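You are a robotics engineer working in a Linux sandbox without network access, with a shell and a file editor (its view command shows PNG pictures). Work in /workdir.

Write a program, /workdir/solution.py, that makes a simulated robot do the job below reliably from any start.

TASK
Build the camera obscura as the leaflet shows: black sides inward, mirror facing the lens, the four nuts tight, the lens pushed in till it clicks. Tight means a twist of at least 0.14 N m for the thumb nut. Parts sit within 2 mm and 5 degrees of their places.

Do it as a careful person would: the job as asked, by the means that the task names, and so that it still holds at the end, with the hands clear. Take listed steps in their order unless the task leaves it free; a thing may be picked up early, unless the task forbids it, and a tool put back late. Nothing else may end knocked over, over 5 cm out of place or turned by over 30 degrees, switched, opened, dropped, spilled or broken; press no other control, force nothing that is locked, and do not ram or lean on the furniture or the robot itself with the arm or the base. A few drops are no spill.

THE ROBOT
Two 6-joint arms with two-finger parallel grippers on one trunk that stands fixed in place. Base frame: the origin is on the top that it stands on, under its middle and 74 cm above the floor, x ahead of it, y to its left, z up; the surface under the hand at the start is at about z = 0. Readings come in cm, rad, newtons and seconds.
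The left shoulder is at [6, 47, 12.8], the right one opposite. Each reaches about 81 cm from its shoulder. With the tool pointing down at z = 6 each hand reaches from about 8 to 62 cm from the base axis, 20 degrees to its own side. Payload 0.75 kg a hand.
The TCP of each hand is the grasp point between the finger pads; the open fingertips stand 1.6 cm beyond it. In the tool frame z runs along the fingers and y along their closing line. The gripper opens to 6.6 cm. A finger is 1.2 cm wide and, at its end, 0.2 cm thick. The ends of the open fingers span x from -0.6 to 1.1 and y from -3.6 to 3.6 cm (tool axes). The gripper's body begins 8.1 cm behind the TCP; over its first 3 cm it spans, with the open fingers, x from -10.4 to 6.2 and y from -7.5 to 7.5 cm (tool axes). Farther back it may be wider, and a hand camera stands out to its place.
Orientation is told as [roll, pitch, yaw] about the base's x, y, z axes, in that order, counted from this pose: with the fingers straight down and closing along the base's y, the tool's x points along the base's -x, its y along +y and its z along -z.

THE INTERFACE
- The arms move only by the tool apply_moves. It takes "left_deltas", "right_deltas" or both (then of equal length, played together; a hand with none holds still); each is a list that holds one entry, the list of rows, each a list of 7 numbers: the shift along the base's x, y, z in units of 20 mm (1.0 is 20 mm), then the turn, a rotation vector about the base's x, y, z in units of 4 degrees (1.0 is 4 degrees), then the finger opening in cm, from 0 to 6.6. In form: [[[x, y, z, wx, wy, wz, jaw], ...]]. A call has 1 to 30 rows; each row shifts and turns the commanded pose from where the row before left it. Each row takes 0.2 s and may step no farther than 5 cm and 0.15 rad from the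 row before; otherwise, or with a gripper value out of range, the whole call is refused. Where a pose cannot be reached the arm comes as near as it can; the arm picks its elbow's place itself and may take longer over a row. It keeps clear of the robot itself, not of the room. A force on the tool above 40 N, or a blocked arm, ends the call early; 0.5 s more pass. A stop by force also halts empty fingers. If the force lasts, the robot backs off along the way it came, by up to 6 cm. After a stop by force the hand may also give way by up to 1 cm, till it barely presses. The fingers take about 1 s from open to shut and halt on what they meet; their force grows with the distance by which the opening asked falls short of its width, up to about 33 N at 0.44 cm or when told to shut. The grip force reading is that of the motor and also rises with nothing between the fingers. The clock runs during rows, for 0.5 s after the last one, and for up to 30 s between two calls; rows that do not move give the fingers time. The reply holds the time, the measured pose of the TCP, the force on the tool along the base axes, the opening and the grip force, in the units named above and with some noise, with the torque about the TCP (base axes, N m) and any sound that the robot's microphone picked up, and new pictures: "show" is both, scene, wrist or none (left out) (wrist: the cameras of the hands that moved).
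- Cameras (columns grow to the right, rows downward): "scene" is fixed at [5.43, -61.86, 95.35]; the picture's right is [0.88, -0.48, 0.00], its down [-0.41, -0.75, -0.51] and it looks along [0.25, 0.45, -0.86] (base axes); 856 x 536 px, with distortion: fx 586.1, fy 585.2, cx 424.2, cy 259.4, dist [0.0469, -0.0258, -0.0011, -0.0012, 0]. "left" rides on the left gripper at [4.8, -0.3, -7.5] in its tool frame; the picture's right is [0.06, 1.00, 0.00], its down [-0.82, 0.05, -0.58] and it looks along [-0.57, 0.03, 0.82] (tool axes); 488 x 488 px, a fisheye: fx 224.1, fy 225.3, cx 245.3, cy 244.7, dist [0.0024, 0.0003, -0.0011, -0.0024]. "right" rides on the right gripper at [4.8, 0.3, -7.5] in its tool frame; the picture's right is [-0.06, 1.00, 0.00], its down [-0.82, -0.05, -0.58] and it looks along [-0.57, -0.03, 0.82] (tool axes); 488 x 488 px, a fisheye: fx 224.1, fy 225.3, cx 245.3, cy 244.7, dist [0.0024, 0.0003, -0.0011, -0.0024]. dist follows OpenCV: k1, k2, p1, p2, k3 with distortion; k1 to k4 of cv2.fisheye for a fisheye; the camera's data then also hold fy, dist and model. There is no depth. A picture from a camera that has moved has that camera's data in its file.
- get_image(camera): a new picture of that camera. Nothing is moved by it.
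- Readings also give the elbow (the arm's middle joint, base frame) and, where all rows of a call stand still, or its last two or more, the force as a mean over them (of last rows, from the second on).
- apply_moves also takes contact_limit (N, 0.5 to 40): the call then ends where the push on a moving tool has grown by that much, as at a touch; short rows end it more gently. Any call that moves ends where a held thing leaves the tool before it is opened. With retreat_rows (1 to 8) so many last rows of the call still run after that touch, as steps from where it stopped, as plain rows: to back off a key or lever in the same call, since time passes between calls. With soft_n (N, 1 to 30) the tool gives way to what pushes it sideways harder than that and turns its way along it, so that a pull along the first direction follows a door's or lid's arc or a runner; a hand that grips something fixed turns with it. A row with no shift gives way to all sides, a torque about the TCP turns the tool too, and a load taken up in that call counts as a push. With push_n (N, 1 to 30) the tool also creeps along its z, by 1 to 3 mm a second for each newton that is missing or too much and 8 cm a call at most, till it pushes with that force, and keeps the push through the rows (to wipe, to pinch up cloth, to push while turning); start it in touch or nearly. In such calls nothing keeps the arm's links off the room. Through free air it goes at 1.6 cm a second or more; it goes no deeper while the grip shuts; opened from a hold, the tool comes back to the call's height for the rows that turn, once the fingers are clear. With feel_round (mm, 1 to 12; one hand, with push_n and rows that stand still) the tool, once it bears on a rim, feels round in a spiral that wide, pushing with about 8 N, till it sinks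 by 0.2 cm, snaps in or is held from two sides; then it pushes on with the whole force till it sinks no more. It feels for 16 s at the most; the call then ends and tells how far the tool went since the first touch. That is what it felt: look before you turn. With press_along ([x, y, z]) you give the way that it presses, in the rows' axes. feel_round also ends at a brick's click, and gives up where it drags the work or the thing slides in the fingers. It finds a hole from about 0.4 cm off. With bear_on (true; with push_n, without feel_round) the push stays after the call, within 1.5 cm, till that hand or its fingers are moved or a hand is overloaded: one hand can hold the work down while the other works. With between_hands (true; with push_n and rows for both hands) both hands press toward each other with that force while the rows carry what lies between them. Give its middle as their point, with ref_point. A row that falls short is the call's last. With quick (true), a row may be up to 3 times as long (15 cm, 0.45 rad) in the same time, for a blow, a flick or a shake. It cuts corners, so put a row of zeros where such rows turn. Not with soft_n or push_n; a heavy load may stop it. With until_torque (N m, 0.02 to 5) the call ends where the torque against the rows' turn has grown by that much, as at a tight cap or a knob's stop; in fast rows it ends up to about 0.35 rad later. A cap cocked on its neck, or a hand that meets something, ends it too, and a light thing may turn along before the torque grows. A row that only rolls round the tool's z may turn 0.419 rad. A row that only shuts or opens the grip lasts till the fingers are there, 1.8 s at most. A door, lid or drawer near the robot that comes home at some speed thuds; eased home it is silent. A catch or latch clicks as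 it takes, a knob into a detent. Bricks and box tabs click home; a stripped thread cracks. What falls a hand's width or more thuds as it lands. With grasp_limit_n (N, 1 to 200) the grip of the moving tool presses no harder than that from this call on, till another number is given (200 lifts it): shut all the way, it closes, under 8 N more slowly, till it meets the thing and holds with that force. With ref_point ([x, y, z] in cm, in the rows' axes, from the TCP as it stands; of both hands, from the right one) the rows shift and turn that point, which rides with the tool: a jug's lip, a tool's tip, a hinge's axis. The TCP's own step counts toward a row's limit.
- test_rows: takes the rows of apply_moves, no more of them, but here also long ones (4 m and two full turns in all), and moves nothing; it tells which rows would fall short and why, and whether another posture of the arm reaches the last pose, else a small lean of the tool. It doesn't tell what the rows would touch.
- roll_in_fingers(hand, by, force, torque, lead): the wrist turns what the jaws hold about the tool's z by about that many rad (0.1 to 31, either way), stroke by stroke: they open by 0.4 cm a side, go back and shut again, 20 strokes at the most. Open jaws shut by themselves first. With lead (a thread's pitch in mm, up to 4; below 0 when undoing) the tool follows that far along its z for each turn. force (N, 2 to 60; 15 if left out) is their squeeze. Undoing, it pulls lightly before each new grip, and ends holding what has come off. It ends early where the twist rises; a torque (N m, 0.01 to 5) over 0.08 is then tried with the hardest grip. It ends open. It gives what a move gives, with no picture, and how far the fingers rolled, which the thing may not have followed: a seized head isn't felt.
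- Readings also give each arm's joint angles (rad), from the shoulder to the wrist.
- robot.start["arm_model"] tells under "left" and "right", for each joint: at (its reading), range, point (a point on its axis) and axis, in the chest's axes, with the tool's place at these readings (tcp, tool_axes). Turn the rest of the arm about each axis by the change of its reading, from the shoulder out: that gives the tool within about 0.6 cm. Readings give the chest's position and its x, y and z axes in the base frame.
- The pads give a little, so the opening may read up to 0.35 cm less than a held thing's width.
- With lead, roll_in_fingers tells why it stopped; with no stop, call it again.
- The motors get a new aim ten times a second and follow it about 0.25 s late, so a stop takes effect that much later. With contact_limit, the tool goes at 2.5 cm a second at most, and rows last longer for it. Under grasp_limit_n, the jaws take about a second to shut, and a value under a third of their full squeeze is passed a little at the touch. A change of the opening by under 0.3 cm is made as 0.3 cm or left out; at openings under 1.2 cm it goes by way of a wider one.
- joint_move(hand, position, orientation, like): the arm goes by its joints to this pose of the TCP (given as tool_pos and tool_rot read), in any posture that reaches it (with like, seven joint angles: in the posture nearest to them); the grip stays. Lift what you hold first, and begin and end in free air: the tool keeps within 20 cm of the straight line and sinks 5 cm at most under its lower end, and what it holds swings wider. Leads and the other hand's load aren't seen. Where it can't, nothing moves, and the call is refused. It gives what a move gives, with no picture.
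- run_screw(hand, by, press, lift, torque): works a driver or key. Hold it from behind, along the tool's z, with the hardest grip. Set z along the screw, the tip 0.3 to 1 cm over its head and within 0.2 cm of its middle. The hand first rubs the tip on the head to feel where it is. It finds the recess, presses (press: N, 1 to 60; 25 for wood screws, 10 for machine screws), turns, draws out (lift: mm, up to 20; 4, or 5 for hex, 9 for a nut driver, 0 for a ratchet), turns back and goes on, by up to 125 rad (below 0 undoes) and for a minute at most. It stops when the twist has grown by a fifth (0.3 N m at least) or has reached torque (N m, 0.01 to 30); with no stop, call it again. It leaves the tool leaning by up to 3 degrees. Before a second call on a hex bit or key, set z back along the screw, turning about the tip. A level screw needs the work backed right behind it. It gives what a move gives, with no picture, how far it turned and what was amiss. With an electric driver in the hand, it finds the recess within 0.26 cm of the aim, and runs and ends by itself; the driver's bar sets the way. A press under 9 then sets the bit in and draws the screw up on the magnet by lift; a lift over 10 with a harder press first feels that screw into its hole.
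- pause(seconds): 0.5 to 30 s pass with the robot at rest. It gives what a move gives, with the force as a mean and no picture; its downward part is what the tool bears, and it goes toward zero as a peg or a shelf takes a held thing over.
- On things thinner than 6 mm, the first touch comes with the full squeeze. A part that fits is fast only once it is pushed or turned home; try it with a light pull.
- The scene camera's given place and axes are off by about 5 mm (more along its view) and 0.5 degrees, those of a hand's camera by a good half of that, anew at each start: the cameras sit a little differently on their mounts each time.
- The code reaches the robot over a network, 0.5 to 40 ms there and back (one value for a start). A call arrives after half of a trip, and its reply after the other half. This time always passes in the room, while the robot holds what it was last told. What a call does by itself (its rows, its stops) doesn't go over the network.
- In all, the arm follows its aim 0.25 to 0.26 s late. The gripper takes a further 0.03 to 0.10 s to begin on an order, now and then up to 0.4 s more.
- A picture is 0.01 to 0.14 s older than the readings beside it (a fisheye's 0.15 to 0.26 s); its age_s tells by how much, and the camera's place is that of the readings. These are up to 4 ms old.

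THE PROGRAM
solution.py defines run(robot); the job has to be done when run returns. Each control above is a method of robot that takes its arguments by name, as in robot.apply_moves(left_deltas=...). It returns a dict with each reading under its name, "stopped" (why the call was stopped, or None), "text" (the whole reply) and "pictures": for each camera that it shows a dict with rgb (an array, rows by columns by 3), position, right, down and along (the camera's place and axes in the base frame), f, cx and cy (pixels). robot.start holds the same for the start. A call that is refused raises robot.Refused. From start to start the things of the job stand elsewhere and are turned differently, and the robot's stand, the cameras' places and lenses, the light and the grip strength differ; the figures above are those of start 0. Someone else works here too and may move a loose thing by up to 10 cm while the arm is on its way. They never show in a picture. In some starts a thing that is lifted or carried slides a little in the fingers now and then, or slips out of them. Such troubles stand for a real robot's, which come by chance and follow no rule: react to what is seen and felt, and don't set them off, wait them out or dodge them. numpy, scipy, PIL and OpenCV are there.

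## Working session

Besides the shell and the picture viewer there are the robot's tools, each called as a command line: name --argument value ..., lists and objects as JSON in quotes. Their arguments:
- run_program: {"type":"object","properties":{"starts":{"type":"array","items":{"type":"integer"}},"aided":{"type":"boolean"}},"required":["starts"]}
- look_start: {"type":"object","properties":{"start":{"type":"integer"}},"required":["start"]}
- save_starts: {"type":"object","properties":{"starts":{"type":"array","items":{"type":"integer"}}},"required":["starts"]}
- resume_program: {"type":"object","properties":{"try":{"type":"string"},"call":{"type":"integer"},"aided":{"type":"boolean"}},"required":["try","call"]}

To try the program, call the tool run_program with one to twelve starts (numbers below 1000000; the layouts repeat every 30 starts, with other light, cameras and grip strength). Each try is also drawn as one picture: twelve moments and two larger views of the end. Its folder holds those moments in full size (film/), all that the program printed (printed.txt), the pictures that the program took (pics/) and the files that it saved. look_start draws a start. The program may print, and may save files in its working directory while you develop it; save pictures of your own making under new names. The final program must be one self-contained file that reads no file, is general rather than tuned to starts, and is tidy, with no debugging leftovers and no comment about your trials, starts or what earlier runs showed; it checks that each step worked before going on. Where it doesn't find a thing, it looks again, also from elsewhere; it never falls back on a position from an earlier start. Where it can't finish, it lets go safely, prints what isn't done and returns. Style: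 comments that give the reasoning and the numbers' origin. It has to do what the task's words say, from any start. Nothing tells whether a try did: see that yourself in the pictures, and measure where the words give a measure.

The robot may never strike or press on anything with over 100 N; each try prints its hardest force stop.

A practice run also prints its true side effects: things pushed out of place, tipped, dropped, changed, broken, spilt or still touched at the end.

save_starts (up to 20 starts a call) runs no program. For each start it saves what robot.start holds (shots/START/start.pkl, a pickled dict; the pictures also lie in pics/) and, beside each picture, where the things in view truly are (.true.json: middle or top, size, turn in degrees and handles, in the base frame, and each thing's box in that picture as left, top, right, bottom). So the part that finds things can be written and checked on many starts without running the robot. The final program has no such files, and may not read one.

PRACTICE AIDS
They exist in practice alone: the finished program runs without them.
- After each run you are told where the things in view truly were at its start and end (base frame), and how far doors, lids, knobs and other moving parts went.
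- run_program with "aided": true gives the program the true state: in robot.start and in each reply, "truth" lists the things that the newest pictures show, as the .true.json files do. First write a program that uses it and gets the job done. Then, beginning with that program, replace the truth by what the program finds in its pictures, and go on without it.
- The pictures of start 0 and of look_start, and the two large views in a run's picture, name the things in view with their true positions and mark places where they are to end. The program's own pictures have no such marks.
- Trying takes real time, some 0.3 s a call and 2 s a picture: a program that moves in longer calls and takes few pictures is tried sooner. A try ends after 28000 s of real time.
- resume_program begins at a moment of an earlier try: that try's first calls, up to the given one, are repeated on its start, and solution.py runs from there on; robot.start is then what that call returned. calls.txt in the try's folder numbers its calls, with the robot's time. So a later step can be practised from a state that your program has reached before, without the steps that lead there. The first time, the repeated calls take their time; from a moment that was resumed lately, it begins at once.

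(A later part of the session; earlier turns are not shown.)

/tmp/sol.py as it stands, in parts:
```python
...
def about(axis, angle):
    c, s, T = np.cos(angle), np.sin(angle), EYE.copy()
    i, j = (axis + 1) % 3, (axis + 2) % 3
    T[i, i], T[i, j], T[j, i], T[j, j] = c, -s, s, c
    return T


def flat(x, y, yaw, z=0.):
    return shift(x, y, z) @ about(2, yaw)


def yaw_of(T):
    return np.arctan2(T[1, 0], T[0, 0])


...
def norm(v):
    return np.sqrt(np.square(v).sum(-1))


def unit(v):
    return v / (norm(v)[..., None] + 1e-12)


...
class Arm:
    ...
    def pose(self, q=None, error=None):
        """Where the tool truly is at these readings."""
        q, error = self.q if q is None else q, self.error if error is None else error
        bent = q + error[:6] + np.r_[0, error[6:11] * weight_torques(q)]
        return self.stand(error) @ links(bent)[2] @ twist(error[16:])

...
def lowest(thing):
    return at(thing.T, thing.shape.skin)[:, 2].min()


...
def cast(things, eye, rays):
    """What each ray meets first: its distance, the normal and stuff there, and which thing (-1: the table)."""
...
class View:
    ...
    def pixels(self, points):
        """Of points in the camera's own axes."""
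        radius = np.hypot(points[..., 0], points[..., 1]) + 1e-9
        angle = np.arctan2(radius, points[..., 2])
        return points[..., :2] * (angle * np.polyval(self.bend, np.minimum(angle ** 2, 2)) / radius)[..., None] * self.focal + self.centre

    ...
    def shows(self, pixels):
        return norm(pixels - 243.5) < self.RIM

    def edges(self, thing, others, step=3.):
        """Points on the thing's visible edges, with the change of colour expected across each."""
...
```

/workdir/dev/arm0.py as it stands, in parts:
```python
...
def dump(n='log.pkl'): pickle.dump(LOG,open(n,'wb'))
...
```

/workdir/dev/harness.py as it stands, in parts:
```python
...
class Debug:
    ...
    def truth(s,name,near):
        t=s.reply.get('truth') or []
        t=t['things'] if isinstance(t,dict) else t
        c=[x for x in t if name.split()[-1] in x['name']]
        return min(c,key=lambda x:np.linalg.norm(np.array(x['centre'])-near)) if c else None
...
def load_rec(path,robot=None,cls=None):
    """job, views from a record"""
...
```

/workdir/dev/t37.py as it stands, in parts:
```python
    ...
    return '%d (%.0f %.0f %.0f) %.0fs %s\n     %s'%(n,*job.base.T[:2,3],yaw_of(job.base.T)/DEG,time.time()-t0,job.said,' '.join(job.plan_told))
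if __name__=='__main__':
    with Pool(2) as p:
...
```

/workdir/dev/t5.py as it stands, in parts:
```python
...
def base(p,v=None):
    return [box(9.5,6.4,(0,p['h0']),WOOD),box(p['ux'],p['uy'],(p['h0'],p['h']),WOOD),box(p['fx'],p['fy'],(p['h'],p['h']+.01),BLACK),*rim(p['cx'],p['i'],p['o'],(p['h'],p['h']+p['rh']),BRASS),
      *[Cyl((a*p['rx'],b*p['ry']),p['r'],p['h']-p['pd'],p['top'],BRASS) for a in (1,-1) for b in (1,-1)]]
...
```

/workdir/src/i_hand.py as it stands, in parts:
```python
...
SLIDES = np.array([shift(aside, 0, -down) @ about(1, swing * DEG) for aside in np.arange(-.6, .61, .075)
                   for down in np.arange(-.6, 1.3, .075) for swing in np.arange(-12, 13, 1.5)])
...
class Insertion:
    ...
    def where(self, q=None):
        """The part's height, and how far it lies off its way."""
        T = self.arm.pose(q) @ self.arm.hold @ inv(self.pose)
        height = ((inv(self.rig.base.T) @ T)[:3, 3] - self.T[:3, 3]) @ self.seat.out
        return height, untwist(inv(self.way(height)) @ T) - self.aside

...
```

View /workdir/a.png

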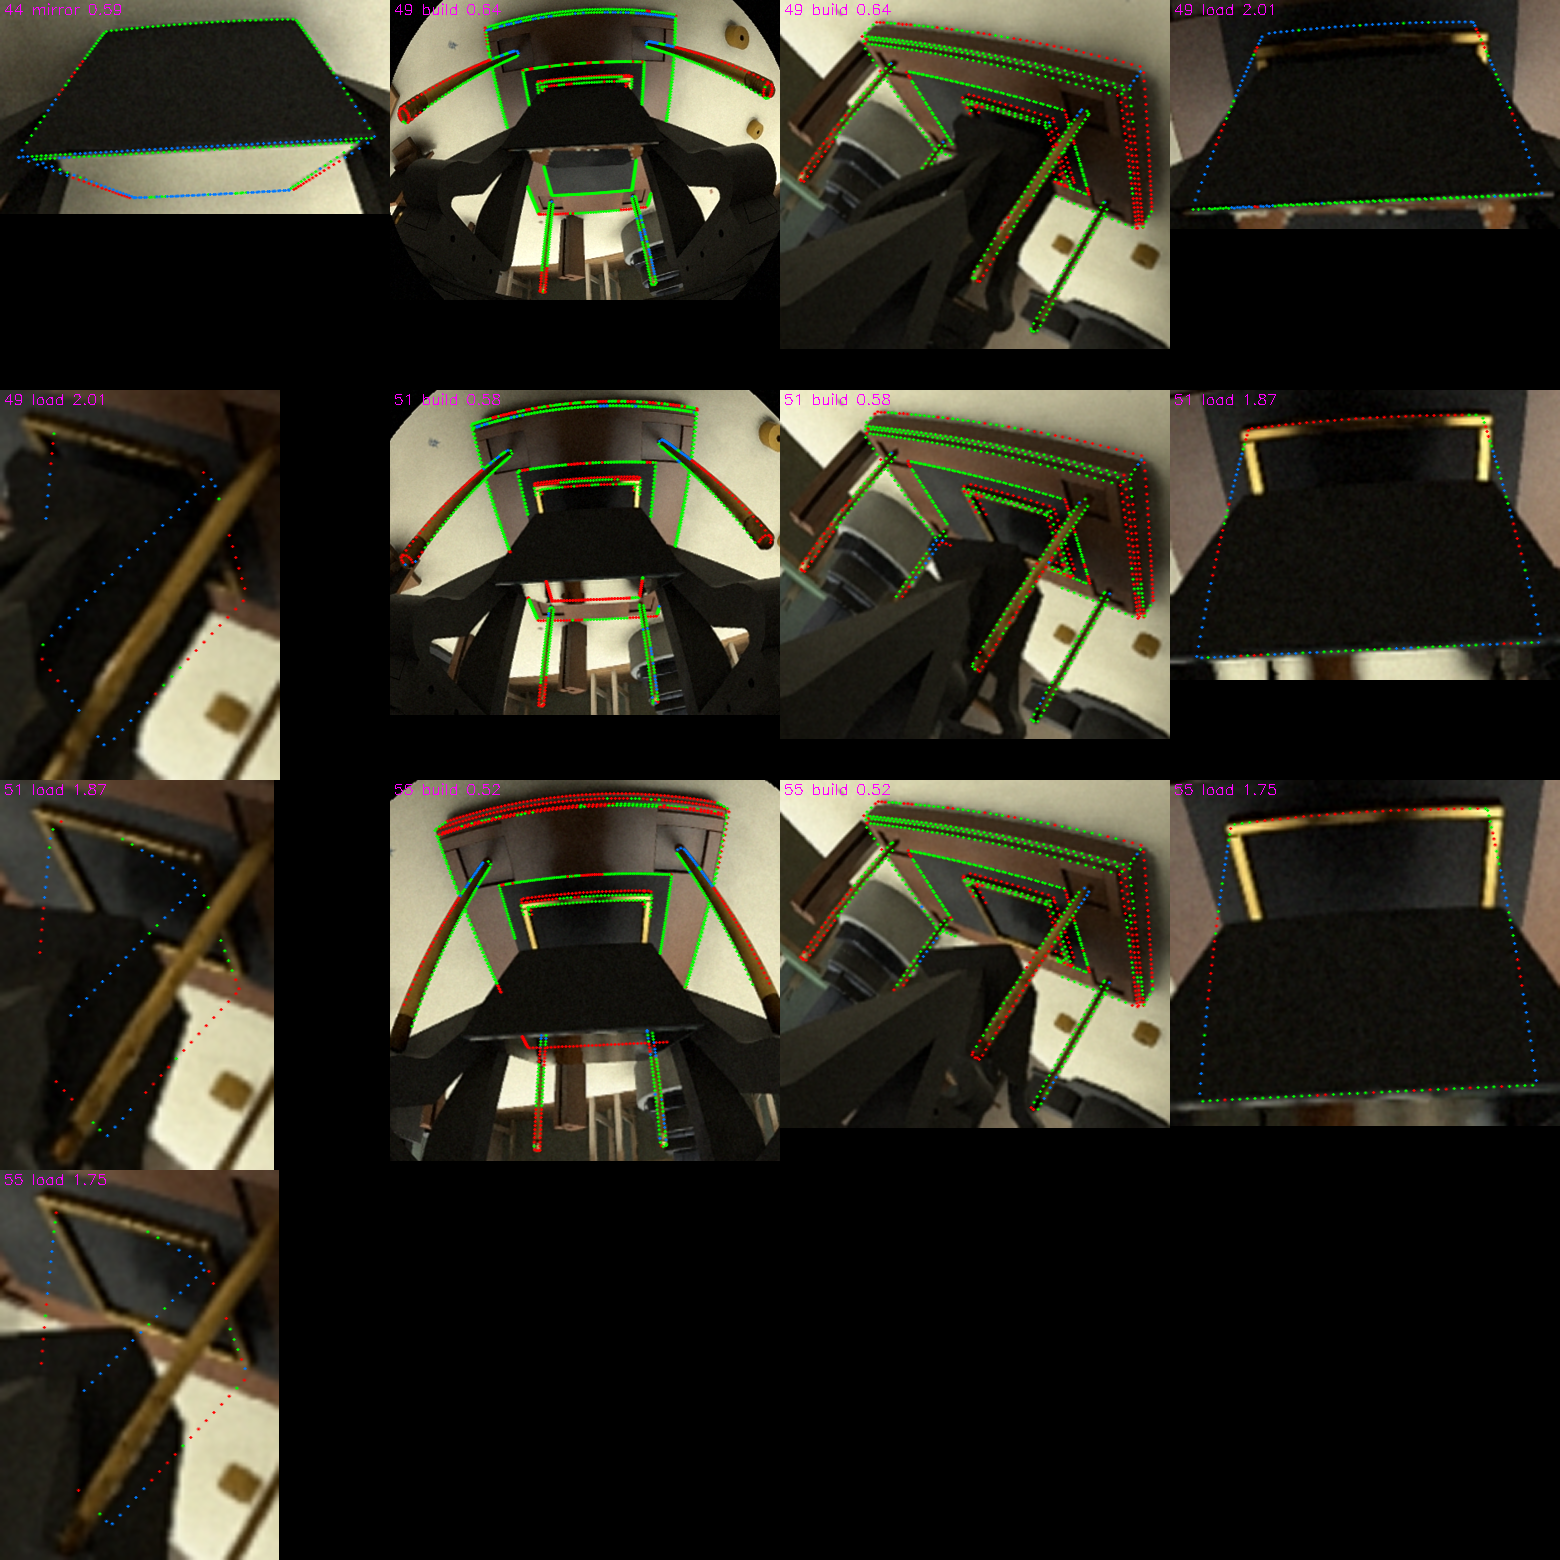

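```bash
cd /workdir; for s in 30 35 36 39 41 45 47 48 50 51 53 58; do echo "== $s"; awk '/^  take/{if(l)print l; l=$2 " " substr($3,1,5) " " $(NF-1) $NF ":"} / load /{l=l " " $3} /^(mirr|post|side|end|lens|top|nut|scre|hood) /{l=l " [" ($0~/True/?"ok":"FAIL") "]"} /^ \?/{l=l " " $0} END{print l}' runs/062_start$s/log.txt | cut -c1-210 | grep -v ':$'; done
```

```text
== 30
mirror block lean0: 0.40 0.58 0.92 0.34 0.29 [ok]  ?0.44 [0 0 4] [1 1 0] 0.5 t0  ?0.44 [-1  0  3] [0 0 0] 0.5 t0  ?0.44 [-1  0  4] [0 0 0] 0.5 t0  ?0.44 [-1  0  4] [0 1 0] 0.5 t0  ?0.44 [-1 -1  4] [1 1 0] 0.5 t
== 35
mirror block lean15: 0.21 0.00 0.15 [ok]  ?0.70 [0 0 0] [0 0 0] 0.0 t0
post left lean0: 0.11 0.00 0.00 [ok]  ?0.53 [ 0 -1  4] [-1  1 -1] 0.4 t1  ?0.51 [ 0 -1  0] [0 0 0] 0.0 t0
post left lean0: 0.17 0.11 0.07 [ok]  ?0.61 [-1 -1  5] [0 0 0] 0.4 t0  ?0.71 [-1  0  1] [0 0 0] 0.0 t0
post left lean15: 0.24 0.08 0.19 [ok]  ?0.76 [0 0 0] [ 0  0 -1] 0.0 t0
post right lean45: 0.11 0.00 0.13 [ok]  ?0.81 [0 0 0] [0 0 0] 0.0 t180
side panel lean0: 0.11 0.00 0.08 [ok]  ?0.51 [-1  0  0] [ 0 -2  0] 0.0 t0
side panel lean0: 0.08 0.08 0.20 [ok]  ?0.62 [-1 -1  6] [-1 -4  0] 0.0 t0  ?0.47 [ 2 -1  2] [0 3 0] 0.0 t0
end panel lean0: 0.15 0.08 0.00 [ok]  ?0.70 [ 0 -3  4] [-2  0  0] 0.0 t0  ?0.68 [ 0 -4  4] [-4  0  0] 0.0 t0  ?0.78 [ 0  2 -2] [1 0 0] 0.0 t0
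lens board lean0: 0.24 0.08 0.14 [ok]  ?0.67 [-1 -1  0] [ 0 -1  0] 0.0 t90
top plate lean15: 0.00 0.00 0.36 [ok]  ?0.66 [0 0 1] [-1  1  0] 0.0 t0
nut left lean0: 0.21 0.11 [ok]  ?0.61 [0 0 3] [ 0 -1  0] -0.0 t0
nut left lean0: 0.31 0.00 [ok]  ?0.81 [-1  0  2] [ 0 -1  0] -0.0 t0
nut left lean0: 0.24 0.20 [ok]  ?0.68 [-2 -1  3] [0 0 0] -0.0 t0
nut left lean0: 0.34 0.00 [ok]  ?0.68 [-5 -3  2] [ 0 -1  0] -0.0 t0
screen left lean0: 0.00 0.00 0.15 [ok]  ?0.87 [0 0 0] [0 0 0] 0.0 t0
== 36
mirror block lean0: 1.39 0.74 0.21 0.11 [ok]  ?0.43 [1 1 4] [0 0 1] 0.5 t6  ?0.48 [1 0 5] [ 3  1 -1] 0.3 t6  ?0.44 [1 0 4] [ 4  1 -1] 0.3 t7  ?0.43 [1 0 4] [ 4  1 -1] 0.3 t7  ?0.40 [1 0 4] [ 4  1 -1] 0.3 t7  ?0
mirror block lean0: 0.26 1.96 1.97 1.72 [FAIL] 0.87 1.13 0.29 [FAIL] 0.17 0.19 [FAIL] 0.08 0.38 0.17 [FAIL] 0.00 0.00 [FAIL]
== 39
mirror block lean0: 0.11 0.11 0.00 [ok]  ?0.68 [0 0 0] [0 0 0] 0.0 t0
post left lean15: 0.15 0.00 0.13 [ok]  ?0.64 [0 0 4] [ 1  0 -3] 0.4 t1  ?0.61 [-1  0 -1] [ 1  0 -1] 0.0 t0
post right lean15: 0.11 0.11 0.00 [ok]  ?0.66 [ 0 -1  4] [-1  1  0] 0.4 t1  ?0.66 [0 0 0] [1 0 0] 0.0 t0
post right lean30: 0.08 0.00 0.34 [ok]  ?0.78 [1 1 4] [1 0 0] 0.4 t0  ?0.75 [0 1 0] [1 0 1] 0.0 t0
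post left lean30: 0.15 0.15 0.33 [ok]  ?0.54 [-1  0  1] [-1  1  0] 0.0 t0
side panel lean0: 0.08 0.00 0.00 [ok]  ?0.68 [ 2  1 -1] [0 2 0] 0.0 t0
side panel lean30: 0.11 0.08 0.30 [ok]  ?0.51 [1 1 1] [ 1 -1  0] 0.0 t0
end panel lean30: 0.38 0.27 0.11 [ok]  ?0.63 [ 0 -1  0] [0 0 1] 0.0 t0
lens board lean30: 0.24 0.08 [FAIL] 0.58 0.00 0.27 [ok]  ?0.48 [-1 -1  0] [0 0 0] 0.0 t90
top plate lean0: 0.00 0.00 0.96 [ok]  ?0.73 [ 2 -2 -1] [0 0 0] 0.0 t0
nut right lean0: 0.24 0.17 [ok]  ?0.68 [2 0 4] [0 1 0] -0.0 t0
nut right lean0: 0.29 0.00 [ok]  ?0.79 [1 1 3] [0 1 0] -0.0 t0
nut right lean0: 0.46 0.24 [ok]  ?0.66 [2 2 3] [-1  0  0] -0.0 t0
nut right lean0: 0.53 0.09 [ok]  ?0.84 [2 1 3] [0 1 0] -0.0 t0
screen right lean30: 0.00 0.15 0.15 [ok]  ?0.74 [-1  0  0] [0 0 0] 0.0 t0
hood right lean0: 0.20 0.08 0.13 [ok]  ?0.73 [0 0 0] [0 0 0] -0.1 t0
lens right lean30: 0.24 0.00 0.00 [ok]  ?0.82 [-1  0 -1] [ 0 -1  0] 0.0 t91
== 41
mirror block lean0: 2.01 1.87 1.75 1.99 [FAIL] 1.79 1.43 1.58 1.97 [FAIL] 1.82 1.24 1.96 2.00 [FAIL] 1.37 1.51 1.86 2.08 [FAIL] 2.05 1.87 1.85 2.01 [FAIL]
== 45
mirror block lean0: 0.26 0.16 0.23 [ok]  ?0.68 [0 1 0] [0 0 0] 0.0 t0
post left lean0: 0.11 0.00 0.00 [ok]  ?0.59 [0 2 5] [1 0 0] 0.4 t0  ?0.60 [0 1 1] [ 0  0 -1] 0.0 t0
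post left lean15: 0.11 0.08 0.08 [ok]  ?0.63 [1 0 4] [ 0 -1  0] 0.4 t1  ?0.64 [0 0 0] [ 0 -1  0] 0.0 t0
post right lean15: 0.11 0.00 0.00 [ok]  ?0.66 [ 0 -1  1] [ 0  0 -2] 0.0 t0
post left lean15: 0.24 0.00 0.00 [ok]  ?0.53 [ 0 -1  3] [0 0 0] 0.4 t1  ?0.53 [ 0  0 -1] [ 0 -1  0] 0.0 t0
side panel lean0: 0.30 0.08 0.08 [ok]  ?0.52 [-1  0  0] [0 0 0] 0.0 t0
side panel lean30: 0.20 0.27 0.00 [ok]  ?0.63 [ 0  0 -1] [0 0 0] 0.0 t0
end panel lean15: 0.31 0.00 0.35 [ok]  ?0.85 [-1  1 -1] [0 0 0] 0.0 t0
lens board lean0: 0.24 0.11 0.25 [ok]  ?0.53 [0 1 0] [0 0 0] 0.0 t90
top plate lean15: 0.08 0.08 0.36 [ok]  ?0.62 [ 1  0 -1] [0 1 0] 0.0 t0
nut left lean0: 0.17 0.17 [ok]  ?0.87 [0 3 5] [-1  0  0] -0.0 t0
nut right lean0: 0.30 0.14 [ok]  ?0.56 [-1 -2  3] [ 1 -1  0] -0.0 t0
nut right lean0: 0.44 0.20 [ok]  ?0.52 [ 0 -2  3] [0 1 0] -0.0 t0
nut left lean0: 0.47 0.04 [ok]  ?0.64 [1 0 4] [0 0 0] -0.0 t0
screen right lean0: 0.07 0.09 0.00 [ok]  ?0.79 [0 0 0] [0 0 0] 0.0 t0
hood right lean0: 0.08 0.00 0.33 [ok]  ?0.78 [0 0 0] [ 0  0 -1] -0.1 t0
lens right lean15: 0.24 0.00 [FAIL] 0.79 0.64 0.00 [FAIL] 0.11 0.00 [FAIL] 0.00 0.00 0.76 [ok]  ?0.67 [ 0 -1  0] [ 1 -1  0] 0.0 t91
== 47
mirror block lean0: 0.31 0.27 0.00 [ok]  ?0.65 [0 1 0] [0 0 0] 0.0 t0
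post left lean0: 0.28 0.11 0.16 [ok]  ?0.54 [-1  0  1] [0 0 0] 0.0 t0
post left lean0: 0.08 0.17 0.00 [ok]  ?0.69 [0 0 0] [ 1  0 -1] 0.0 t0
post right lean15: 0.21 0.08 0.08 [ok]  ?0.54 [ 0 -1  4] [-1 -1 -1] 0.4 t1  ?0.61 [ 1 -1  1] [-2  0 -2] 0.0 t0
post left lean15: 0.08 0.00 0.33 [ok]  ?0.41 [1 1 0] [ 0 -1  0] 0.0 t0
side panel lean0: 0.00 0.08 0.00 [ok]  ?0.49 [-1  0  0] [-1  0  0] 0.0 t0
side panel lean15: 0.24 0.08 0.76 [FAIL] 1.62 0.77 0.00 0.26 [ok]  ?0.69 [-1  0  0] [0 0 0] 0.0 t0
end panel lean15: 0.08 0.21 0.65 [FAIL] 1.20 0.33 0.11 0.86 [FAIL] 1.19
== 48
mirror block lean0: 0.08 0.00 0.41 [FAIL] 0.00 0.00 [FAIL] 0.45 0.11 0.11 [ok]  ?0.69 [0 0 0] [ 0 -1  0] 0.0 t0
post left lean0: 0.08 0.08 0.00 [ok]  ?0.60 [1 0 6] [0 0 0] 0.4 t1  ?0.54 [1 0 2] [0 0 0] 0.0 t0  ?0.52 [0 0 2] [0 0 1] 0.0 t0  ?0.58 [-1  1  3] [ 1 -1  1] 0.0 t0  ?0.42 [0 1 0] [0 0 1] 0.0 t0
post left lean0: 0.00 0.11 0.00 [ok]  ?0.66 [0 1 0] [0 0 0] 0.0 t0
post left lean15: 0.08 0.00 0.00 [ok]  ?0.68 [0 0 4] [0 1 0] 0.4 t1  ?0.74 [0 0 0] [0 0 1] 0.0 t0
post left lean15: 0.31 0.00 0.16 [ok]  ?0.59 [0 0 0] [0 0 0] 0.0 t0
side panel lean0: 0.27 0.11 0.11 [ok]  ?0.49 [-1  0 -1] [0 0 0] 0.0 t0
side panel lean0: 0.17 0.08 0.20 [ok]  ?0.52 [0 1 0] [0 0 0] 0.0 t0
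end panel lean0: 0.24 0.11 0.14 [ok]  ?0.82 [ 0  0 -1] [-1  0  0] 0.0 t0
lens board lean15: 0.24 0.11 0.11 [ok]  ?0.49 [0 1 0] [0 0 0] 0.0 t90
top plate lean15: 0.07 0.00 0.60 [ok]  ?0.43 [0 0 0] [-3  1  0] 0.0 t0
nut left lean0: 0.48 0.14 [FAIL]  ?0.77 [ 0 -3  5] [1 0 0] -0.0 t0
nut left lean0: 0.38 0.04 [ok]  ?0.73 [0 3 3] [-1  0  0] -0.0 t0
nut left lean0: 0.13 0.17 [ok]  ?0.78 [ 0 -1  2] [-1  0  0] -0.0 t0
nut right lean0: 0.43 0.26 [ok]  ?0.68 [ 0 -1  3] [ 0 -1  0] -0.0 t0
screen right lean15: 0.07 0.00 0.00 [ok]  ?0.85 [0 0 0] [0 0 0] 0.0 t0
hood right lean15: 0.17 0.21 0.15 [ok]  ?0.75 [1 0 0] [0 0 0] -0.1 t0
lens left lean30: 0.08 0.18 0.00 [FAIL] 0.59 0.00 0.00 [ok]  ?0.69 [0 1 0] [ 0  0 -1] 0.0 t90
== 50
mirror block lean0: 0.46 0.18 0.66 [ok]  ?0.63 [0 0 1] [0 0 0] 0.0 t0
post left lean0: 0.08 0.00 0.00 [ok]  ?0.65 [ 2 -1  5] [0 0 0] 0.4 t0  ?0.64 [1 0 1] [0 0 0] 0.0 t0
post right lean0: 0.15 0.08 0.11 [ok]  ?0.56 [-1  0  5] [ 1  0 -1] 0.4 t1  ?0.55 [-1  1  2] [0 0 0] 0.0 t0  ?0.52 [-1  1  3] [0 0 0] 0.0 t0  ?0.51 [0 0 2] [ 0  0 -1] 0.0 t0  ?0.47 [0 0 2] [0 0 0] 0.0 t0
post left lean15: 0.08 0.00 0.16 [ok]  ?0.68 [-1  0  4] [1 1 0] 0.4 t1  ?0.69 [ 0 -1  0] [0 1 0] 0.0 t0
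post left lean15: 0.24 0.00 0.19 [ok]  ?0.45 [1 0 0] [1 0 0] 0.0 t0
side panel lean0: 1.03 0.00 0.29 [ok]  ?0.60 [ 1  0 -1] [0 0 0] 0.0 t0
side panel lean30: 0.68 0.08 0.08 [ok]  ?0.70 [ 0  1 -1] [0 0 0] 0.0 t0
end panel lean0: 0.23 0.14 0.14 [ok]  ?0.70 [ 0  0 -1] [0 0 0] 0.0 t0
lens board lean30: 0.31 0.08 0.42 [ok]  ?0.45 [ 0  0 -1] [ 1 -1  0] 0.0 t91
top plate lean0: 1.27 0.08 0.86 [ok]  ?0.81 [ 1  0 -1] [-1  0  0] 0.0 t0
nut right lean0: 0.55 0.10 [ok]  ?0.61 [-1  1  2] [-1  1  0] -0.0 t0
nut left lean0: 0.30 0.07 [ok]  ?0.86 [ 0 -3  4] [1 0 0] -0.0 t0
nut right lean0: 0.54 0.13 [ok]  ?0.75 [0 0 3] [0 1 0] -0.0 t0
nut left lean0: 0.38 0.00 [ok]  ?0.83 [ 0 -3  4] [1 0 0] -0.0 t0
screen right lean0: 0.07 0.08 0.00 [ok]  ?0.81 [0 0 0] [0 0 0] 0.0 t0
hood right lean0: 0.15 0.08 0.19 [ok]  ?0.70 [0 0 0] [0 0 0] -0.1 t0
lens right lean45: 0.09 0.00 0.14 [ok]  ?0.76 [-1  0  0] [ 1 -1  0] 0.0 t91
== 51
mirror block lean15: 0.44 0.21 0.11 [ok]  ?0.75 [0 0 0] [0 1 0] 0.0 t0
post left lean0: 0.43 0.00 0.12 [ok]  ?0.43 [3 0 3] [ 0 -1 -1] 0.0 t0  ?0.50 [3 0 2] [ 0 -1  0] 0.0 t0
post left lean15: 0.00 0.00 0.11 [ok]  ?0.66 [0 0 4] [0 0 2] 0.4 t1  ?0.68 [0 0 0] [-1  0  0] 0.0 t0
post left lean15: 0.23 0.08 0.16 [ok]  ?0.75 [0 0 0] [0 0 0] 0.0 t0
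post left lean0: 0.17 0.11 0.00 [ok]  ?0.68 [1 0 0] [0 0 0] 0.0 t0
side panel lean0: 0.17 0.08 0.31 [ok]  ?0.53 [ 0  0 -2] [0 1 0] 0.0 t0
side panel lean0: 0.37 0.17 [FAIL] 0.89 0.08 0.11 [ok]  ?0.67 [ 1  2 -3] [ 2 -2  0] 0.0 t0
end panel lean0: 0.24 0.15 0.00 [ok]  ?0.55 [ 0 -1  0] [-1  0  0] 0.0 t0
lens board lean30: 0.27 0.00 0.00 [ok]  ?0.67 [0 1 0] [0 0 0] 0.0 t90
top plate lean0: 1.25 0.87 0.11 0.56 [ok]  ?0.56 [0 0 0] [1 0 0] 0.0 t0
nut right lean0: 0.30 0.11 [ok]  ?0.54 [-2  0  3] [-1 -1  0] -0.0 t0
nut right lean0: 0.41 0.40 0.26 [ok]  ?0.51 [ 0 -1  2] [1 0 0] -0.0 t0
nut left lean0: 0.43 0.10 [ok]  ?0.64 [3 1 4] [1 1 0] -0.0 t0
nut left lean0: 0.31 0.17 [ok]  ?0.61 [3 1 3] [-1  1  0] -0.0 t0
screen right lean30: 0.77 0.27 0.31 [ok]  ?0.84 [0 0 0] [0 0 0] 0.0 t0
hood left lean15: 0.08 0.00 0.08 [ok]  ?0.75 [0 0 0] [0 0 0] 0.0 t0
lens right lean45: 0.09 0.00 0.35 [ok]  ?0.72 [0 0 0] [ 0 -1  0] 0.0 t91
== 53
mirror block lean0: 1.46 0.61 1.89 1.66 [FAIL] 0.50 1.87 1.24 2.05 [FAIL] 0.76 0.11 [FAIL] 1.27 1.93 1.04 0.00 [FAIL] 0.20 0.19 [FAIL]
== 58
mirror block lean0: 0.18 0.08 0.11 [ok]  ?0.49 [0 0 0] [0 0 0] 0.0 t0
post left lean15: 0.19 0.16 0.00 [ok]  ?0.63 [0 0 0] [ 0 -1  0] 0.0 t0
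post left lean15: 0.17 0.00 0.22 [ok]  ?0.58 [0 0 4] [-1 -1  0] 0.4 t1  ?0.61 [-1 -1  0] [ 0  0 -1] 0.0 t0
post left lean0: 0.27 0.00 0.16 [ok]  ?0.60 [ 0 -1  0] [-1  0  0] 0.0 t0
post left lean0: 0.19 0.08 0.13 [ok]  ?0.51 [1 0 4] [ 0 -1  0] 0.4 t1  ?0.42 [1 1 0] [ 0 -1  0] 0.0 t0
side panel lean0: 0.21 0.08 0.00 [ok]  ?0.69 [ 2  0 -1] [0 1 0] 0.0 t0
side panel lean0: 0.17 0.08 0.11 [ok]  ?0.65 [ 0 -1  0] [-1  0  0] 0.0 t0
end panel lean0: 1.31 0.00 0.15 [ok]  ?0.75 [ 0  1 -1] [0 0 0] 0.0 t0
lens board lean15: 0.21 0.11 0.11 [ok]  ?0.65 [0 1 0] [0 0 0] 0.0 t91
top plate lean30: 0.08 0.00 1.56 [ok]  ?0.65 [ 1  0 -1] [0 0 0] 0.0 t0
nut left lean0: 0.34 0.03 [ok]  ?0.75 [ 2 -2  4] [0 1 0] -0.0 t0
nut left lean0: 0.26 0.00 [ok]  ?0.47 [ 3 -1  4] [0 0 0] -0.0 t0
nut left lean0: 0.24 0.17 [ok]  ?0.65 [2 0 3] [1 1 0] -0.0 t0
nut left lean0: 0.36 0.04 [ok]  ?0.85 [ 1 -1  3] [1 0 0] -0.0 t0
screen left lean0: 0.08 0.11 0.15 [ok]  ?0.81 [0 0 0] [ 0  0 -1] 0.0 t0
hood right lean45: 0.62 0.08 0.15 [ok]  ?0.69 [0 0 1] [-2  0  0] 0.0 t2
lens right lean45: 0.00 0.18 0.00 [ok]  ?0.78 [0 0 0] [1 0 0] 0.0 t90
```

```bash
cd /workdir/dev; cat > t50.py <<'E'
from harness import *
from j_job import *
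class J(Job,Debug): pass
job,views=load_rec('062_start36/rec_*_build.pkl',None,J)
t=job.reply['truth']; t=t['things'] if isinstance(t,dict) else t
for x in t[:5]: print(x)
E
python t50.py; ls ../runs/062_*/rec_*build.pkl | wc -l; du -sh ../runs; df -h /workdir | tail -1; cat dv.py | head -60; cat ../src/e_find.py
```

```text
{'name': 'camera base', 'centre': [16.1, 4.8, 5.5], 'size': [19.0, 12.8, 11.0], 'yaw': -168.0, 'tilt': 0, 'foot_top_z': [0.0, 11.0]}
{'name': 'mirror block', 'centre': [12.1, 3.7, 10.7], 'size': [5.4, 5.4, 6.2], 'yaw': -169.0, 'tilt': 33, 'foot_top_z': [6.5, 15.0]}
{'name': 'grooved post', 'centre': [43.0, 64.2, 4.0], 'size': [2.2, 2.2, 8.0], 'yaw': -109.0, 'tilt': 0, 'foot_top_z': [0.0, 8.0]}
{'name': 'grooved post', 'centre': [39.7, 22.1, 4.0], 'size': [2.2, 2.2, 8.0], 'yaw': -142.0, 'tilt': 0, 'foot_top_z': [0.0, 8.0]}
{'name': 'grooved post', 'centre': [30.7, 46.4, 4.0], 'size': [2.2, 2.2, 8.0], 'yaw': 35.0, 'tilt': 0, 'foot_top_z': [0.0, 8.0]}
599
7.8G	../runs
/dev/vda        252G  9.6G   72G  12% /
import sys,pickle,json,time,os
os.environ.setdefault('OMP_NUM_THREADS','1'); os.environ.setdefault('OPENBLAS_NUM_THREADS','1')
sys.path.insert(0,'/workdir/src')
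from e_find import *
import u
np.set_printoptions(precision=2,suppress=True,linewidth=200)
STARTS=[0,1,5,6,9,10,15,22,23,28]
def survey(s,run='010'):
    L=pickle.load(open(f'/workdir/runs/{run}_start{s}/log.pkl','rb'))
    arms=[Arm(n,L[0]) for n in ('left','right')]; V=[]
    for r in L[1:]:
        for a in arms:
            a.note(r)
            if a.name in r['pictures']: V.append(View(a,r['pictures'][a.name]))
    return arms,V
SH={'camera base':BASE,'grooved post':POST,'top plate':PLATE,'viewing hood':HOOD,'mirror block':MIRROR,'frosted screen':SCREEN,'thumb nut':NUT,'side panel':SIDE,'end panel':END,'lens board':BOARD}
def truth(s):
    th={}
    for c in ('scene','left','right'):
        for t in json.load(open(f'/workdir/shots/{s%30}/pics/000_{c}.true.json'))['things']: th[(t['name'],tuple(t['centre']))]=t
    out=[]
    for t in th.values():
        n=t['name']; x,y,_=t['centre']; T=flat(x,y,t['yaw']*DEG,t['foot_top_z'][0])
        if n=='lens board': T=T@shift(y=.5)
        if n=='grooved post' and t['tilt']: continue
        out.append(Thing(SH[n],T,n))
        if 'panel' in n or 'board' in n: out.append(Thing(STAND,shift(z=-.8)@T,'stand'))
    return out
def overlay(view,things,others=(),size=300,crop=True,pad=10,raw=False):
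    E=[e for e in [view.edges(t,[*things,*others]) for t in things] if e]
    uv=np.vstack([view.pixels(e.in_camera()) for e in E]) if E else np.zeros((0,2))
    lo,hi=(np.maximum(uv.min(0)-pad,0).astype(int),np.minimum(uv.max(0)+pad,487).astype(int)) if crop and len(uv) else (np.array([0,0]),np.array([488,488]))
    zoom=size/(hi-lo).max()
    im=cv2.resize(view.rgb[lo[1]:hi[1],lo[0]:hi[0]],None,fx=zoom,fy=zoom,interpolation=cv2.INTER_CUBIC)
    for e in [] if raw else E:
        e.match(2)
        for p,a,st in zip(view.pixels(e.in_camera()),e.agreement(),e.strong):
            q=(p-lo+.5)*zoom-.5
            cv2.circle(im,tuple(np.round(q*16).astype(int)),14,(0,255,0) if a>.5 else (255,0,0) if st else (0,120,255),-1,cv2.LINE_AA,4)
    out=np.zeros((size,size,3),np.uint8); h,w=min(size,im.shape[0]),min(size,im.shape[1]); out[:h,:w]=im[:h,:w]; return out
from d_vision import *

# ---------------------------------------------------------------- finding things

CELL = .5  # the search grid, cm
COARSE = np.stack(np.meshgrid(*[np.arange(1., 488, 3)] * 2), -1).reshape(-1, 2)  # every third pixel
EDGE = ANY + 1
# How well what is seen (columns: table, wood, brass, black, pale, an edge) suits what is expected (rows).
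SUITS = np.array([[1, 0, 0, 0, .6, 0], [0, 1, .5, .5, 0, 0], [0, .4, 1, .2, 0, 0], [0, .3, .1, 1, 0, 0], [.4, 0, 0, 0, 1, 0],
                  [0, 1, .5, 1, 0, 0], [.7, .6, .8, .7, .8, 0], [0, 0, 0, 0, 0, 1]], np.float32)
ON_TABLE = np.array([3, 3, .03, .002, .002, .5])  # how far a thing on the table may shift and turn in a fit
IN_STAND = np.array([3, 3, .05, .03, .004, .5])  # a panel can lean in its slot


def ramp(value, low, high):
    return np.clip((value - low) / (high - low), 0, 1)


def stuff_seen(view):
    """For each pixel, how much it looks like table, wood, brass, black, pale glass and an edge."""
    def hues(colour):
        return np.log(colour[..., 0] / colour[..., 1]), np.log(colour[..., 1] / colour[..., 2]), colour[..., 1]

    colour = (cv2.GaussianBlur(view.rgb.astype(np.float32), (0, 0), .6) + 4) / (view.white + 4)
    # The lamps differ in colour, so the table's own tint is followed across the picture.
    red, yellow, light = hues(colour[::8, ::8])
    plain = ((np.abs(red) < .1) & (np.abs(yellow) < .2) & (light > .6)).astype(np.float32)
    tint = (cv2.GaussianBlur(colour[::8, ::8] * plain[..., None], (0, 0), 6) + .01) / (cv2.GaussianBlur(plain, (0, 0), 6) + .01)[..., None]
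    red, yellow, light = hues(colour / cv2.resize(tint, colour.shape[:2]))
    brass = ramp(yellow - red, .08, .25) * ramp(yellow, .15, .3)
    wood = ramp(red, .08, .18) * (1 - brass)
    black = ramp(light, .48, .33) * (1 - brass - wood)
    pale = ramp(yellow, -.04, -.1) * ramp(light, .7, .85) * (1 - brass - wood)
    edge = ramp(cv2.morphologyEx(np.log(light), cv2.MORPH_GRADIENT, np.ones((5, 5))), .12, .4)
    return np.stack([1 - wood - brass - black - pale, wood, brass, black, pale, edge], -1)


def apart(a, b):
    return norm(a.middle - b.middle) > (5 if a.name == b.name == "stand" else 1.5) and clearance([a], [b], 0) > -.3


class Search:
    """Finds things in a few views. What is found, or known beforehand, is left out of later searches."""

    def __init__(self, views, known):
        self.views, self.known, self.doubts = views, [], []
        self.stuff = {view: (stuff_seen(view) * 255).astype(np.uint8) for view in views}
        self.rays = {view: view.rays(COARSE).astype(np.float32) for view in views}
        self.unexplained = {view: view.shows(COARSE) for view in views}
        for view in views:
            self.hide(view, [view.hand, *view.robot])
        self.add(*known)

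    def hide(self, view, things):
        covered = (cast(things, view.eye, self.rays[view])[3] >= 0).reshape(163, 163).astype(np.uint8)
        self.unexplained[view] &= cv2.dilate(covered, np.ones((3, 3))).ravel() == 0

    def add(self, *things):
        self.known += things
        for view in self.views:
            self.hide(view, things)

    def layer(self, xs, ys, z):
        """For each stuff, how well the points at this height suit it, over all views that see them."""
        points = np.stack(np.broadcast_arrays(xs[None], ys[:, None], z), -1).astype(np.float32)
        total = np.tile(np.float32([.12, .03, .03, .03, .03, .03]), (*points.shape[:2], 1))
        for view in self.views:
            near = (30 / norm(points - view.eye)) ** 2
            some = near > .25
            pixels = np.clip(view.project(points[some]) + .5, 0, 487).astype(int)
            weight = near[some] * self.unexplained[view][pixels[:, 1] // 3 * 163 + pixels[:, 0] // 3] / 255
            total[some] += self.stuff[view][pixels[:, 1], pixels[:, 0]] * weight[:, None]
        return (total / total[..., :5].sum(2, keepdims=True)) @ SUITS.T

    def table(self):
        """The middle and the half sizes of the table, whose two ends lie otherwise from start to start."""
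        ys = np.arange(50., 80)
        ends = [side * ys[np.argmax(np.r_[np.median(self.layer(np.arange(15., 50), side * ys, 0)[..., TABLE], 1)[:-1] < .5, True])] for side in (1, -1)]
        return (TABLE_MIDDLE, np.mean(ends)), (TABLE_HALF, np.ptp(ends) / 2 - 2)

    def guesses(self, kind, middle, half, count):
        """The likeliest places and turns for a thing of this kind in that rectangle, from slices through its shape."""
        pad = kind.pad
        xs, ys = [np.arange(-int(h / CELL) - pad, int(h / CELL) + pad + 1) * CELL + m for m, h in zip(middle, half)]
        score = np.zeros((len(kind.yaws), len(ys), len(xs)), np.float32)
        for z, stencils in kind.stencils.items():
            suits = cv2.split(self.layer(xs, ys, z))
            for number, stuff, stencil in stencils:
                score[number] += cv2.filter2D(suits[stuff], -1, stencil)
        score, found = score[:, pad:-pad, pad:-pad], []
        for _ in range(count):
            k, j, i = np.unravel_index(score.argmax(), score.shape)
            found.append((score[k, j, i], flat(xs[pad + i], ys[pad + j], kind.yaws[k])))
            score[np.abs(wrap(kind.yaws - kind.yaws[k])) < .4, max(j - 4, 0):j + 5, max(i - 4, 0):i + 5] = 0
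        return found

    def cover(self, thing, view):
        """Over the unexplained pixels that the thing would cover: their number, how they suit it, and how the table."""
        _, _, stuff, which = cast([thing], view.eye, self.rays[view])
        some = (which == 0) & self.unexplained[view]
        x, y = COARSE[some].astype(int).T
        seen = self.stuff[view][y, x] / 255
        return np.array([some.sum(), (seen * SUITS[stuff[some]]).sum(), seen[:, TABLE].sum()])

    def judge(self, part):
        """Fits a guess to the edges in its best views. Gives how well it then suits them (0 to 1), and how much it explains."""
        covers = {view: self.cover(part, view)[0] for view in self.views if norm(part.middle - view.eye) < 55}
        views = [view for view in sorted(covers, key=covers.get)[-6:] if covers[view] > 8]
        edges = adjust(views, {part: part.kind.play}, self.known + part.support(), (6, 4, 2.5, 1.5))
        count, suited, bare = sum([self.cover(part, view) for view in views], np.array([1, 0, 0]))
        part.marks = agreement(edges), suited / count  # dev
        return (2 * agreement(edges) + suited / count) / 3, suited - bare

    def find(self, kinds, tipped, least):
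        """One part for each entry of kinds, as far as they earn at least that mark. Kinds that look alike compete for what is seen."""
        judged, found, wanted = [], [], [kind.name for kind in kinds]
        poses = [pose for kind in dict.fromkeys(kinds) for pose in [kind] + TIPPED[kind.name] * tipped]
        for kind in poses:
            for score, T in self.guesses(kind, *self.table, kind.tries * wanted.count(kind.name) + 2):
                parts = [Part(kind, T @ about(2, turned) @ kind.rest) for turned in kind.turns if score > .45]
                judged += [(*self.judge(part), part) for part in parts]
                for part in parts: part.score = score  # dev
        for mark, _, part in sorted(judged, key=lambda entry: -entry[0] * (entry[1] if len(poses) > 1 else 1)):
            whole = [part, *part.support()]
            if part.name in wanted and all(apart(thing, other) for thing in whole for other in self.known):
                if mark > least:
                    found.append(part)
                    wanted.remove(part.name)
                    self.add(*whole)
                else:
                    self.doubts.append((mark, part))
        self.judged = judged  # dev
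        return found

    def riddles(self, kinds, fixed, visited):
        """Places that are worth a closer look: the best doubtful guesses for these kinds, and those that look least like bare table."""
        xs, ys = [np.arange(m - h + 2, m + h - 2, CELL) for m, h in zip(*self.table)]
        points = np.stack(np.broadcast_arrays(xs[None], ys[:, None], .7), -1)
        odd = self.layer(xs, ys, .7) @ (np.eye(EDGE + 1)[EDGE] - np.eye(EDGE + 1)[TABLE]) + 1
        for thing in self.known + fixed:
            odd[thing.shape.distance(at(inv(thing.T), points.reshape(-1, 3))).reshape(odd.shape) < 1.5] = 0
        names = {kind.name for kind in kinds}
        odd, found = cv2.GaussianBlur(odd, (0, 0), 1.5), []
        for mark, part in self.doubts:
            odd += mark * (part.name in names) * (norm(points[..., :2] - part.middle[:2]) < .5)
        for _ in range(min(len(kinds), 3) + 1):
            for point in visited + found:
                odd[norm(points[..., :2] - point[:2]) < 7] = 0
            found.append(points[np.unravel_index(odd.argmax(), odd.shape)] + [0, 0, 2])
        return found


class Part(Thing):
    def __init__(self, kind, T):
        super().__init__(kind.shape, T, kind.name)
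        self.become(kind, T)

    def become(self, kind, T):
        """It now lies at T, in the pose of that kind."""
        self.kind, self.T, self.pivot = kind, T, frame(axes=kind.rest[:3, :3].T)

    def support(self):
        """The stand or cradle that it comes in."""
        return [Thing(self.kind.stand, flat(*self.T[:2, 3], yaw_of(self.T)), "stand")] if self.kind.stand else []


class Kind:
    """A kind of part in one pose: its shape, the heights at which slices tell it best, and the turn after which these look the same.

    turns are those that only its edges or faces tell apart; height is where it rests in its stand.
    """

    def __init__(self, name, shape, slices, period=360, turns=(0,), count=1, stand=None, height=0, play=ON_TABLE, tries=4,
                 edges=False, tipped=None):
        self.name, self.shape, self.slices, self.turns, self.count = name, shape, slices, np.multiply(turns, DEG), count
        self.stand, self.rest, self.play, self.tries, self.edges = stand, shift(z=height), play, tries, edges
        if tipped is not None:
            self.rest = shift(*-at(tipped, shape.middle)[:2], -lowest(Thing(shape, tipped))) @ tipped
        self.yaws = np.arange(0, period, min(30, 5 * max(1, round(12 / shape.radius)))) * DEG
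        self.pad = int((norm(at(self.rest, shape.skin)[:, :2]).max() + 2.2) / CELL)

    def stencils(self):
        """For each slice, turn and stuff: where that stuff belongs. The part, its upper edges and the table round it count alike."""
        grid = np.stack(np.meshgrid(*[np.arange(-self.pad, self.pad + 1) * CELL] * 2), -1).reshape(-1, 2)
        wires = self.shape.skin[self.shape.distance(self.shape.skin + .1 * self.rest[2, :3]) > .03]
        stencils = {z: [] for z in self.slices}
        for number, yaw in enumerate(self.yaws):
            masks = []
            for z in self.slices:
                points = at(inv(about(2, yaw) @ self.rest), np.c_[grid, np.full(len(grid), z)])
                distance, stuff = np.full(len(grid), np.inf), np.full(len(grid), -1)
                for solid in self.shape.solids:
                    gap = solid.distance(points)
                    distance, stuff = np.minimum(distance, gap), np.where(gap < .1, np.ravel(solid.stuff)[0], stuff)
                stuff[(distance > .6) & (distance < 1.7)] = TABLE
                if self.edges:
                    stuff[norm(points[:, None] - wires).min(1) < .36] = EDGE
                masks += [(z, one, stuff == one) for one in np.unique(stuff[stuff >= 0])]
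            groups = [one if one in (TABLE, EDGE) else WOOD for _, one, _ in masks]
            for (z, one, mask), group in zip(masks, groups):
                total = len(set(groups)) * sum(other.sum() for (_, _, other), its in zip(masks, groups) if its == group)
                stencils[z].append((number, one, (mask / total).reshape(2 * self.pad + 1, -1).astype(np.float32)))
        return stencils


PANELS = dict(period=180, turns=(0, 180), stand=STAND, height=.8, play=IN_STAND, tries=3, edges=True)
KINDS = {kind.name: kind for kind in (
    Kind("base", BASE, (FLOOR,)),
    Kind("top plate", PLATE, (.75,), period=180, turns=(0, 180), tries=2),
    Kind("side panel", SIDE, (7.3, 8.35), count=2, **PANELS),
    Kind("lens board", BOARD, (7.3, 8.35), **PANELS),
    Kind("end panel", END, (7.3, 8.35), **PANELS),
    Kind("hood", HOOD, (1.8, 4.8)),
    Kind("mirror block", MIRROR, (.85, 2.6, 4.4, 6.1), tries=6, edges=True),
    Kind("lens", LENS, (2.55, 3.55), stand=CRADLE, height=2.55, play=np.array([3, 3, .05, .001, .005, .5]), tries=8),
    Kind("screen", SCREEN, (.75, 1.35), period=90, edges=True),
    Kind("post", POST, (2, 7.5), period=90, count=4),
    Kind("nut", NUT, (.8,), period=1, count=4, tries=2))}
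QUARTER = np.pi / 2
# The other poses in which a part can lie on the table, once it has fallen or been put down.
TIPPED = {name: [] for name in KINDS} | {
    "post": [Kind("post", POST, (2.1,), 180, (0, 180), tipped=about(1, QUARTER) @ about(2, roll)) for roll in (0, 2 * QUARTER)],
    "mirror block": [Kind("mirror block", MIRROR, slices, edges=True, tipped=tipped) for slices, tipped in (
        ((2.7, 5.3), about(0, QUARTER)), ((2.7, 5.3), about(0, -QUARTER)), ((.85, 2.6, 4.4), about(1, QUARTER)),
        ((.85, 2.2, 3.6), about(1, -135.5 * DEG)))],
    "nut": [Kind("nut", NUT, (1, 1.6), 180, tipped=about(0, QUARTER))],
    "lens": [Kind("lens", LENS, (1.9, 2.9), tries=8, tipped=about(1, 1.5 * DEG)),
             Kind("lens", LENS, (2, 4.6), 1, tipped=about(1, -QUARTER)), Kind("lens", LENS, (2, 3.4), 1, tipped=about(1, QUARTER))]}
PRINT = Kind("leaflet", DRAWINGS, DRAWN_AT)
PRINT.yaws = np.arange(-20, 21, 2) * DEG  # it faces the robot
# Large, clear things are sought first; each line's kinds are sought together.
FAMILIES = [["base"], ["top plate"], ["hood"], ["lens"], ["post"], ["side panel", "lens board", "end panel"], ["screen"], ["mirror block"], ["nut"]]
TABLE_MIDDLE, TABLE_HALF = 32, 39.5  # along x, from its near edge to the wall


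def sight_base(view):
    """The base as this one picture shows it, in the camera's own axes, however wrongly that is placed; or None."""
    kind = KINDS["base"]
    # Within about 40 degrees of straight down, the camera's unknown tilt hardly changes how the base looks.
    score, T = Search([view], []).guesses(kind, view.eye[:2], (26, 26), 1)[0]
    fits = []
    for half_turn in (EYE, about(2, np.pi)) if score > .66 else ():
        base = Part(kind, T @ half_turn)
        edges = adjust([view], {base: np.array([2, 2, 2, .08, .08, .1])}, [], (12, 9, 6, 4, 2.5, 1.5))
        if edges and edges[0].strong.sum() > 200 and agreement(edges) > .55:
            fits.append((agreement(edges), inv(view.T) @ base.T))
    return max(fits, key=lambda fit: fit[0], default=(0, None))[1]


def calibrate(views, sightings):
    """Finds the arms' errors that make all sightings of the base agree, and gives the base."""
    def alike(A, B):
        return norm(offset(A, B)[:3]) < 7 and norm(offset(A, B)[3:]) < 15 * DEG

    frames = [view.T @ T for view, T in sightings.items()]
    usual = max(frames, key=lambda A: sum(alike(A, B) for B in frames))
    base = Part(KINDS["base"], flat(*usual[:2, 3], yaw_of(usual)))
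    good = [view for view, T in zip(sightings, frames) if alike(T, usual)]
    for view in good:  # each camera starts where it sees the base rightly; the fit shares that out among the joints
        view.slack = untwist(twist(view.slack) @ inv(view.T) @ base.T @ inv(sightings[view]))
        view.place()
    adjust(good, {base: ON_TABLE}, [], (6, 4, 3, 2, 1.5), calibrate=True)
    for view in views:
        view.place()
    return base
```

```bash
cd /workdir/dev; cat > t51.py <<'E'
"""bench for see_load: caches per record the vote terms over SLIDES"""
import os; os.environ['OPENBLAS_NUM_THREADS']='1'
from harness import *
from j_job import *
cv2.setNumThreads(1)
class J(Job,Debug): pass
def truthT(job,t): return flat(*t['centre'][:2],t['yaw']*DEG)
def maps(view):
    colour=cv2.GaussianBlur(view.rgb/view.white,(0,0),.9)
    g=np.stack([np.gradient(colour,axis=1),np.gradient(colour,axis=0)],-1)
    return colour,g
def proj(view,points,frames):
    to=inv(view.T)@frames
    p=points@to[:,:3,:3].transpose(0,2,1)+to[:,None,:3,3]
    return view.pixels(p.astype(np.float32)).astype(np.float32)
def interior(view,thing,others):
    rays=view.rays(COARSE)
    depth,normals,stuff,which=cast([thing,*[o for o in others if o is not thing],view.hand,*view.robot],view.eye,rays)
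    face=np.where((which==0)&(stuff!=ANY)&view.shows(COARSE),1+stuff*100+np.round(normals@[3,5,7],0)*0,0).reshape(163,163).astype(np.float32)
    n=normals.reshape(163,163,3).astype(np.float32); d=np.minimum(depth,99).reshape(163,163).astype(np.float32)
    k=np.ones((3,3))
    ok=(face>0)&(cv2.morphologyEx(face,cv2.MORPH_GRADIENT,k)==0)&(cv2.morphologyEx(n,cv2.MORPH_GRADIENT,k).max(2)<.6)&(cv2.morphologyEx(d,cv2.MORPH_GRADIENT,k)<1.5)
    ok[1::2]=False; ok[:,1::2]=False
    ok=ok.ravel()
    return at(inv(thing.T),view.eye+rays[ok]*depth[ok,None]),stuff[ok]
def terms(job,views,part,frames):
    others=job.things+[a.load for a in job.arms if a.load]; out=[]
    for view in views:
        colour,g=maps(view); Z=np.zeros(len(frames)); row=dict(n=0,m=0,v0=Z,vlog=Z,clut=Z,clutlog=Z,col=Z)
        e=view.edges(part,others,4)
        scale=1/(colour.mean(2)+.15)
        if e:
            px=proj(view,e.points,frames)
            slope=sum(cv2.remap(g[...,k],px,None,cv2.INTER_LINEAR)*e.across[:,k,None] for k in range(2))
            a=np.maximum((slope*unit(e.change)).sum(2)*e.strong,.6*norm(slope))
            row['v0']=(a**2/(a**2+.03**2)).sum(1); row['n']=len(e.points)
            a=a*cv2.remap(scale,px,None,cv2.INTER_LINEAR)
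            row['vlog']=(a**2/(a**2+.05**2)).sum(1)
        P,stuff=interior(view,part,others)
        if len(P):
            px=proj(view,P,frames); m=np.sqrt((g**2).sum((2,3))); row['m']=len(P)
            row['clut']=cv2.remap(cv2.GaussianBlur((m**2/(m**2+.06**2)).astype(np.float32),(0,0),1.2),px,None,cv2.INTER_LINEAR).sum(1)
            m=m*scale
            row['clutlog']=cv2.remap(cv2.GaussianBlur((m**2/(m**2+.12**2)).astype(np.float32),(0,0),1.2),px,None,cv2.INTER_LINEAR).sum(1)
        out.append({k:np.float32(v) for k,v in row.items()})
    return out
if __name__=='__main__':
    res=[]; fs=sorted(glob.glob('/workdir/runs/062_*/rec_*_build.pkl'))[int(sys.argv[1])::2]
    for f in fs:
        job,views=load_rec(f[14:],None,J); arm=views[0].arm; part=arm.load
        if not part: continue
        t=job.truth(part.name if part.name!='lens' else 'in its barrel',part.middle) or job.truth('lens',part.middle); b=job.truth('base',job.base.middle)
        if not t or not b or norm(np.array(t['centre'])-part.middle)>5: continue
        true=at(job.base.T@inv(truthT(job,b)),t['centre'])
        tool=arm.pose(); pads=flat(*at(tool,PADS)[:2],yaw_of(tool@about(2,np.pi/2))-np.pi/2,at(tool,PADS)[2])
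        frames=pads@SLIDES@(inv(pads)@part.T)
        mids=frames[:,:3,:3]@part.shape.middle+frames[:,:3,3]
        err=((mids-true)@pads[:3,:3]).astype(np.float32); tilt=np.degrees(np.arccos(np.clip(frames[:,2,2],-1,1))).astype(np.float32)
        res.append(dict(f=f[14:],name=part.name,err=err,tilt=tilt,ttilt=t['tilt'],terms=terms(job,views,part,frames),h=lowest(part)))
    pickle.dump(res,open(f'/tmp/bench{sys.argv[1]}.pkl','wb'))
E
time (python t51.py 0 & python t51.py 1; wait)
```

```text
real	2m38.062s
user	4m16.079s
sys	0m36.594s
```

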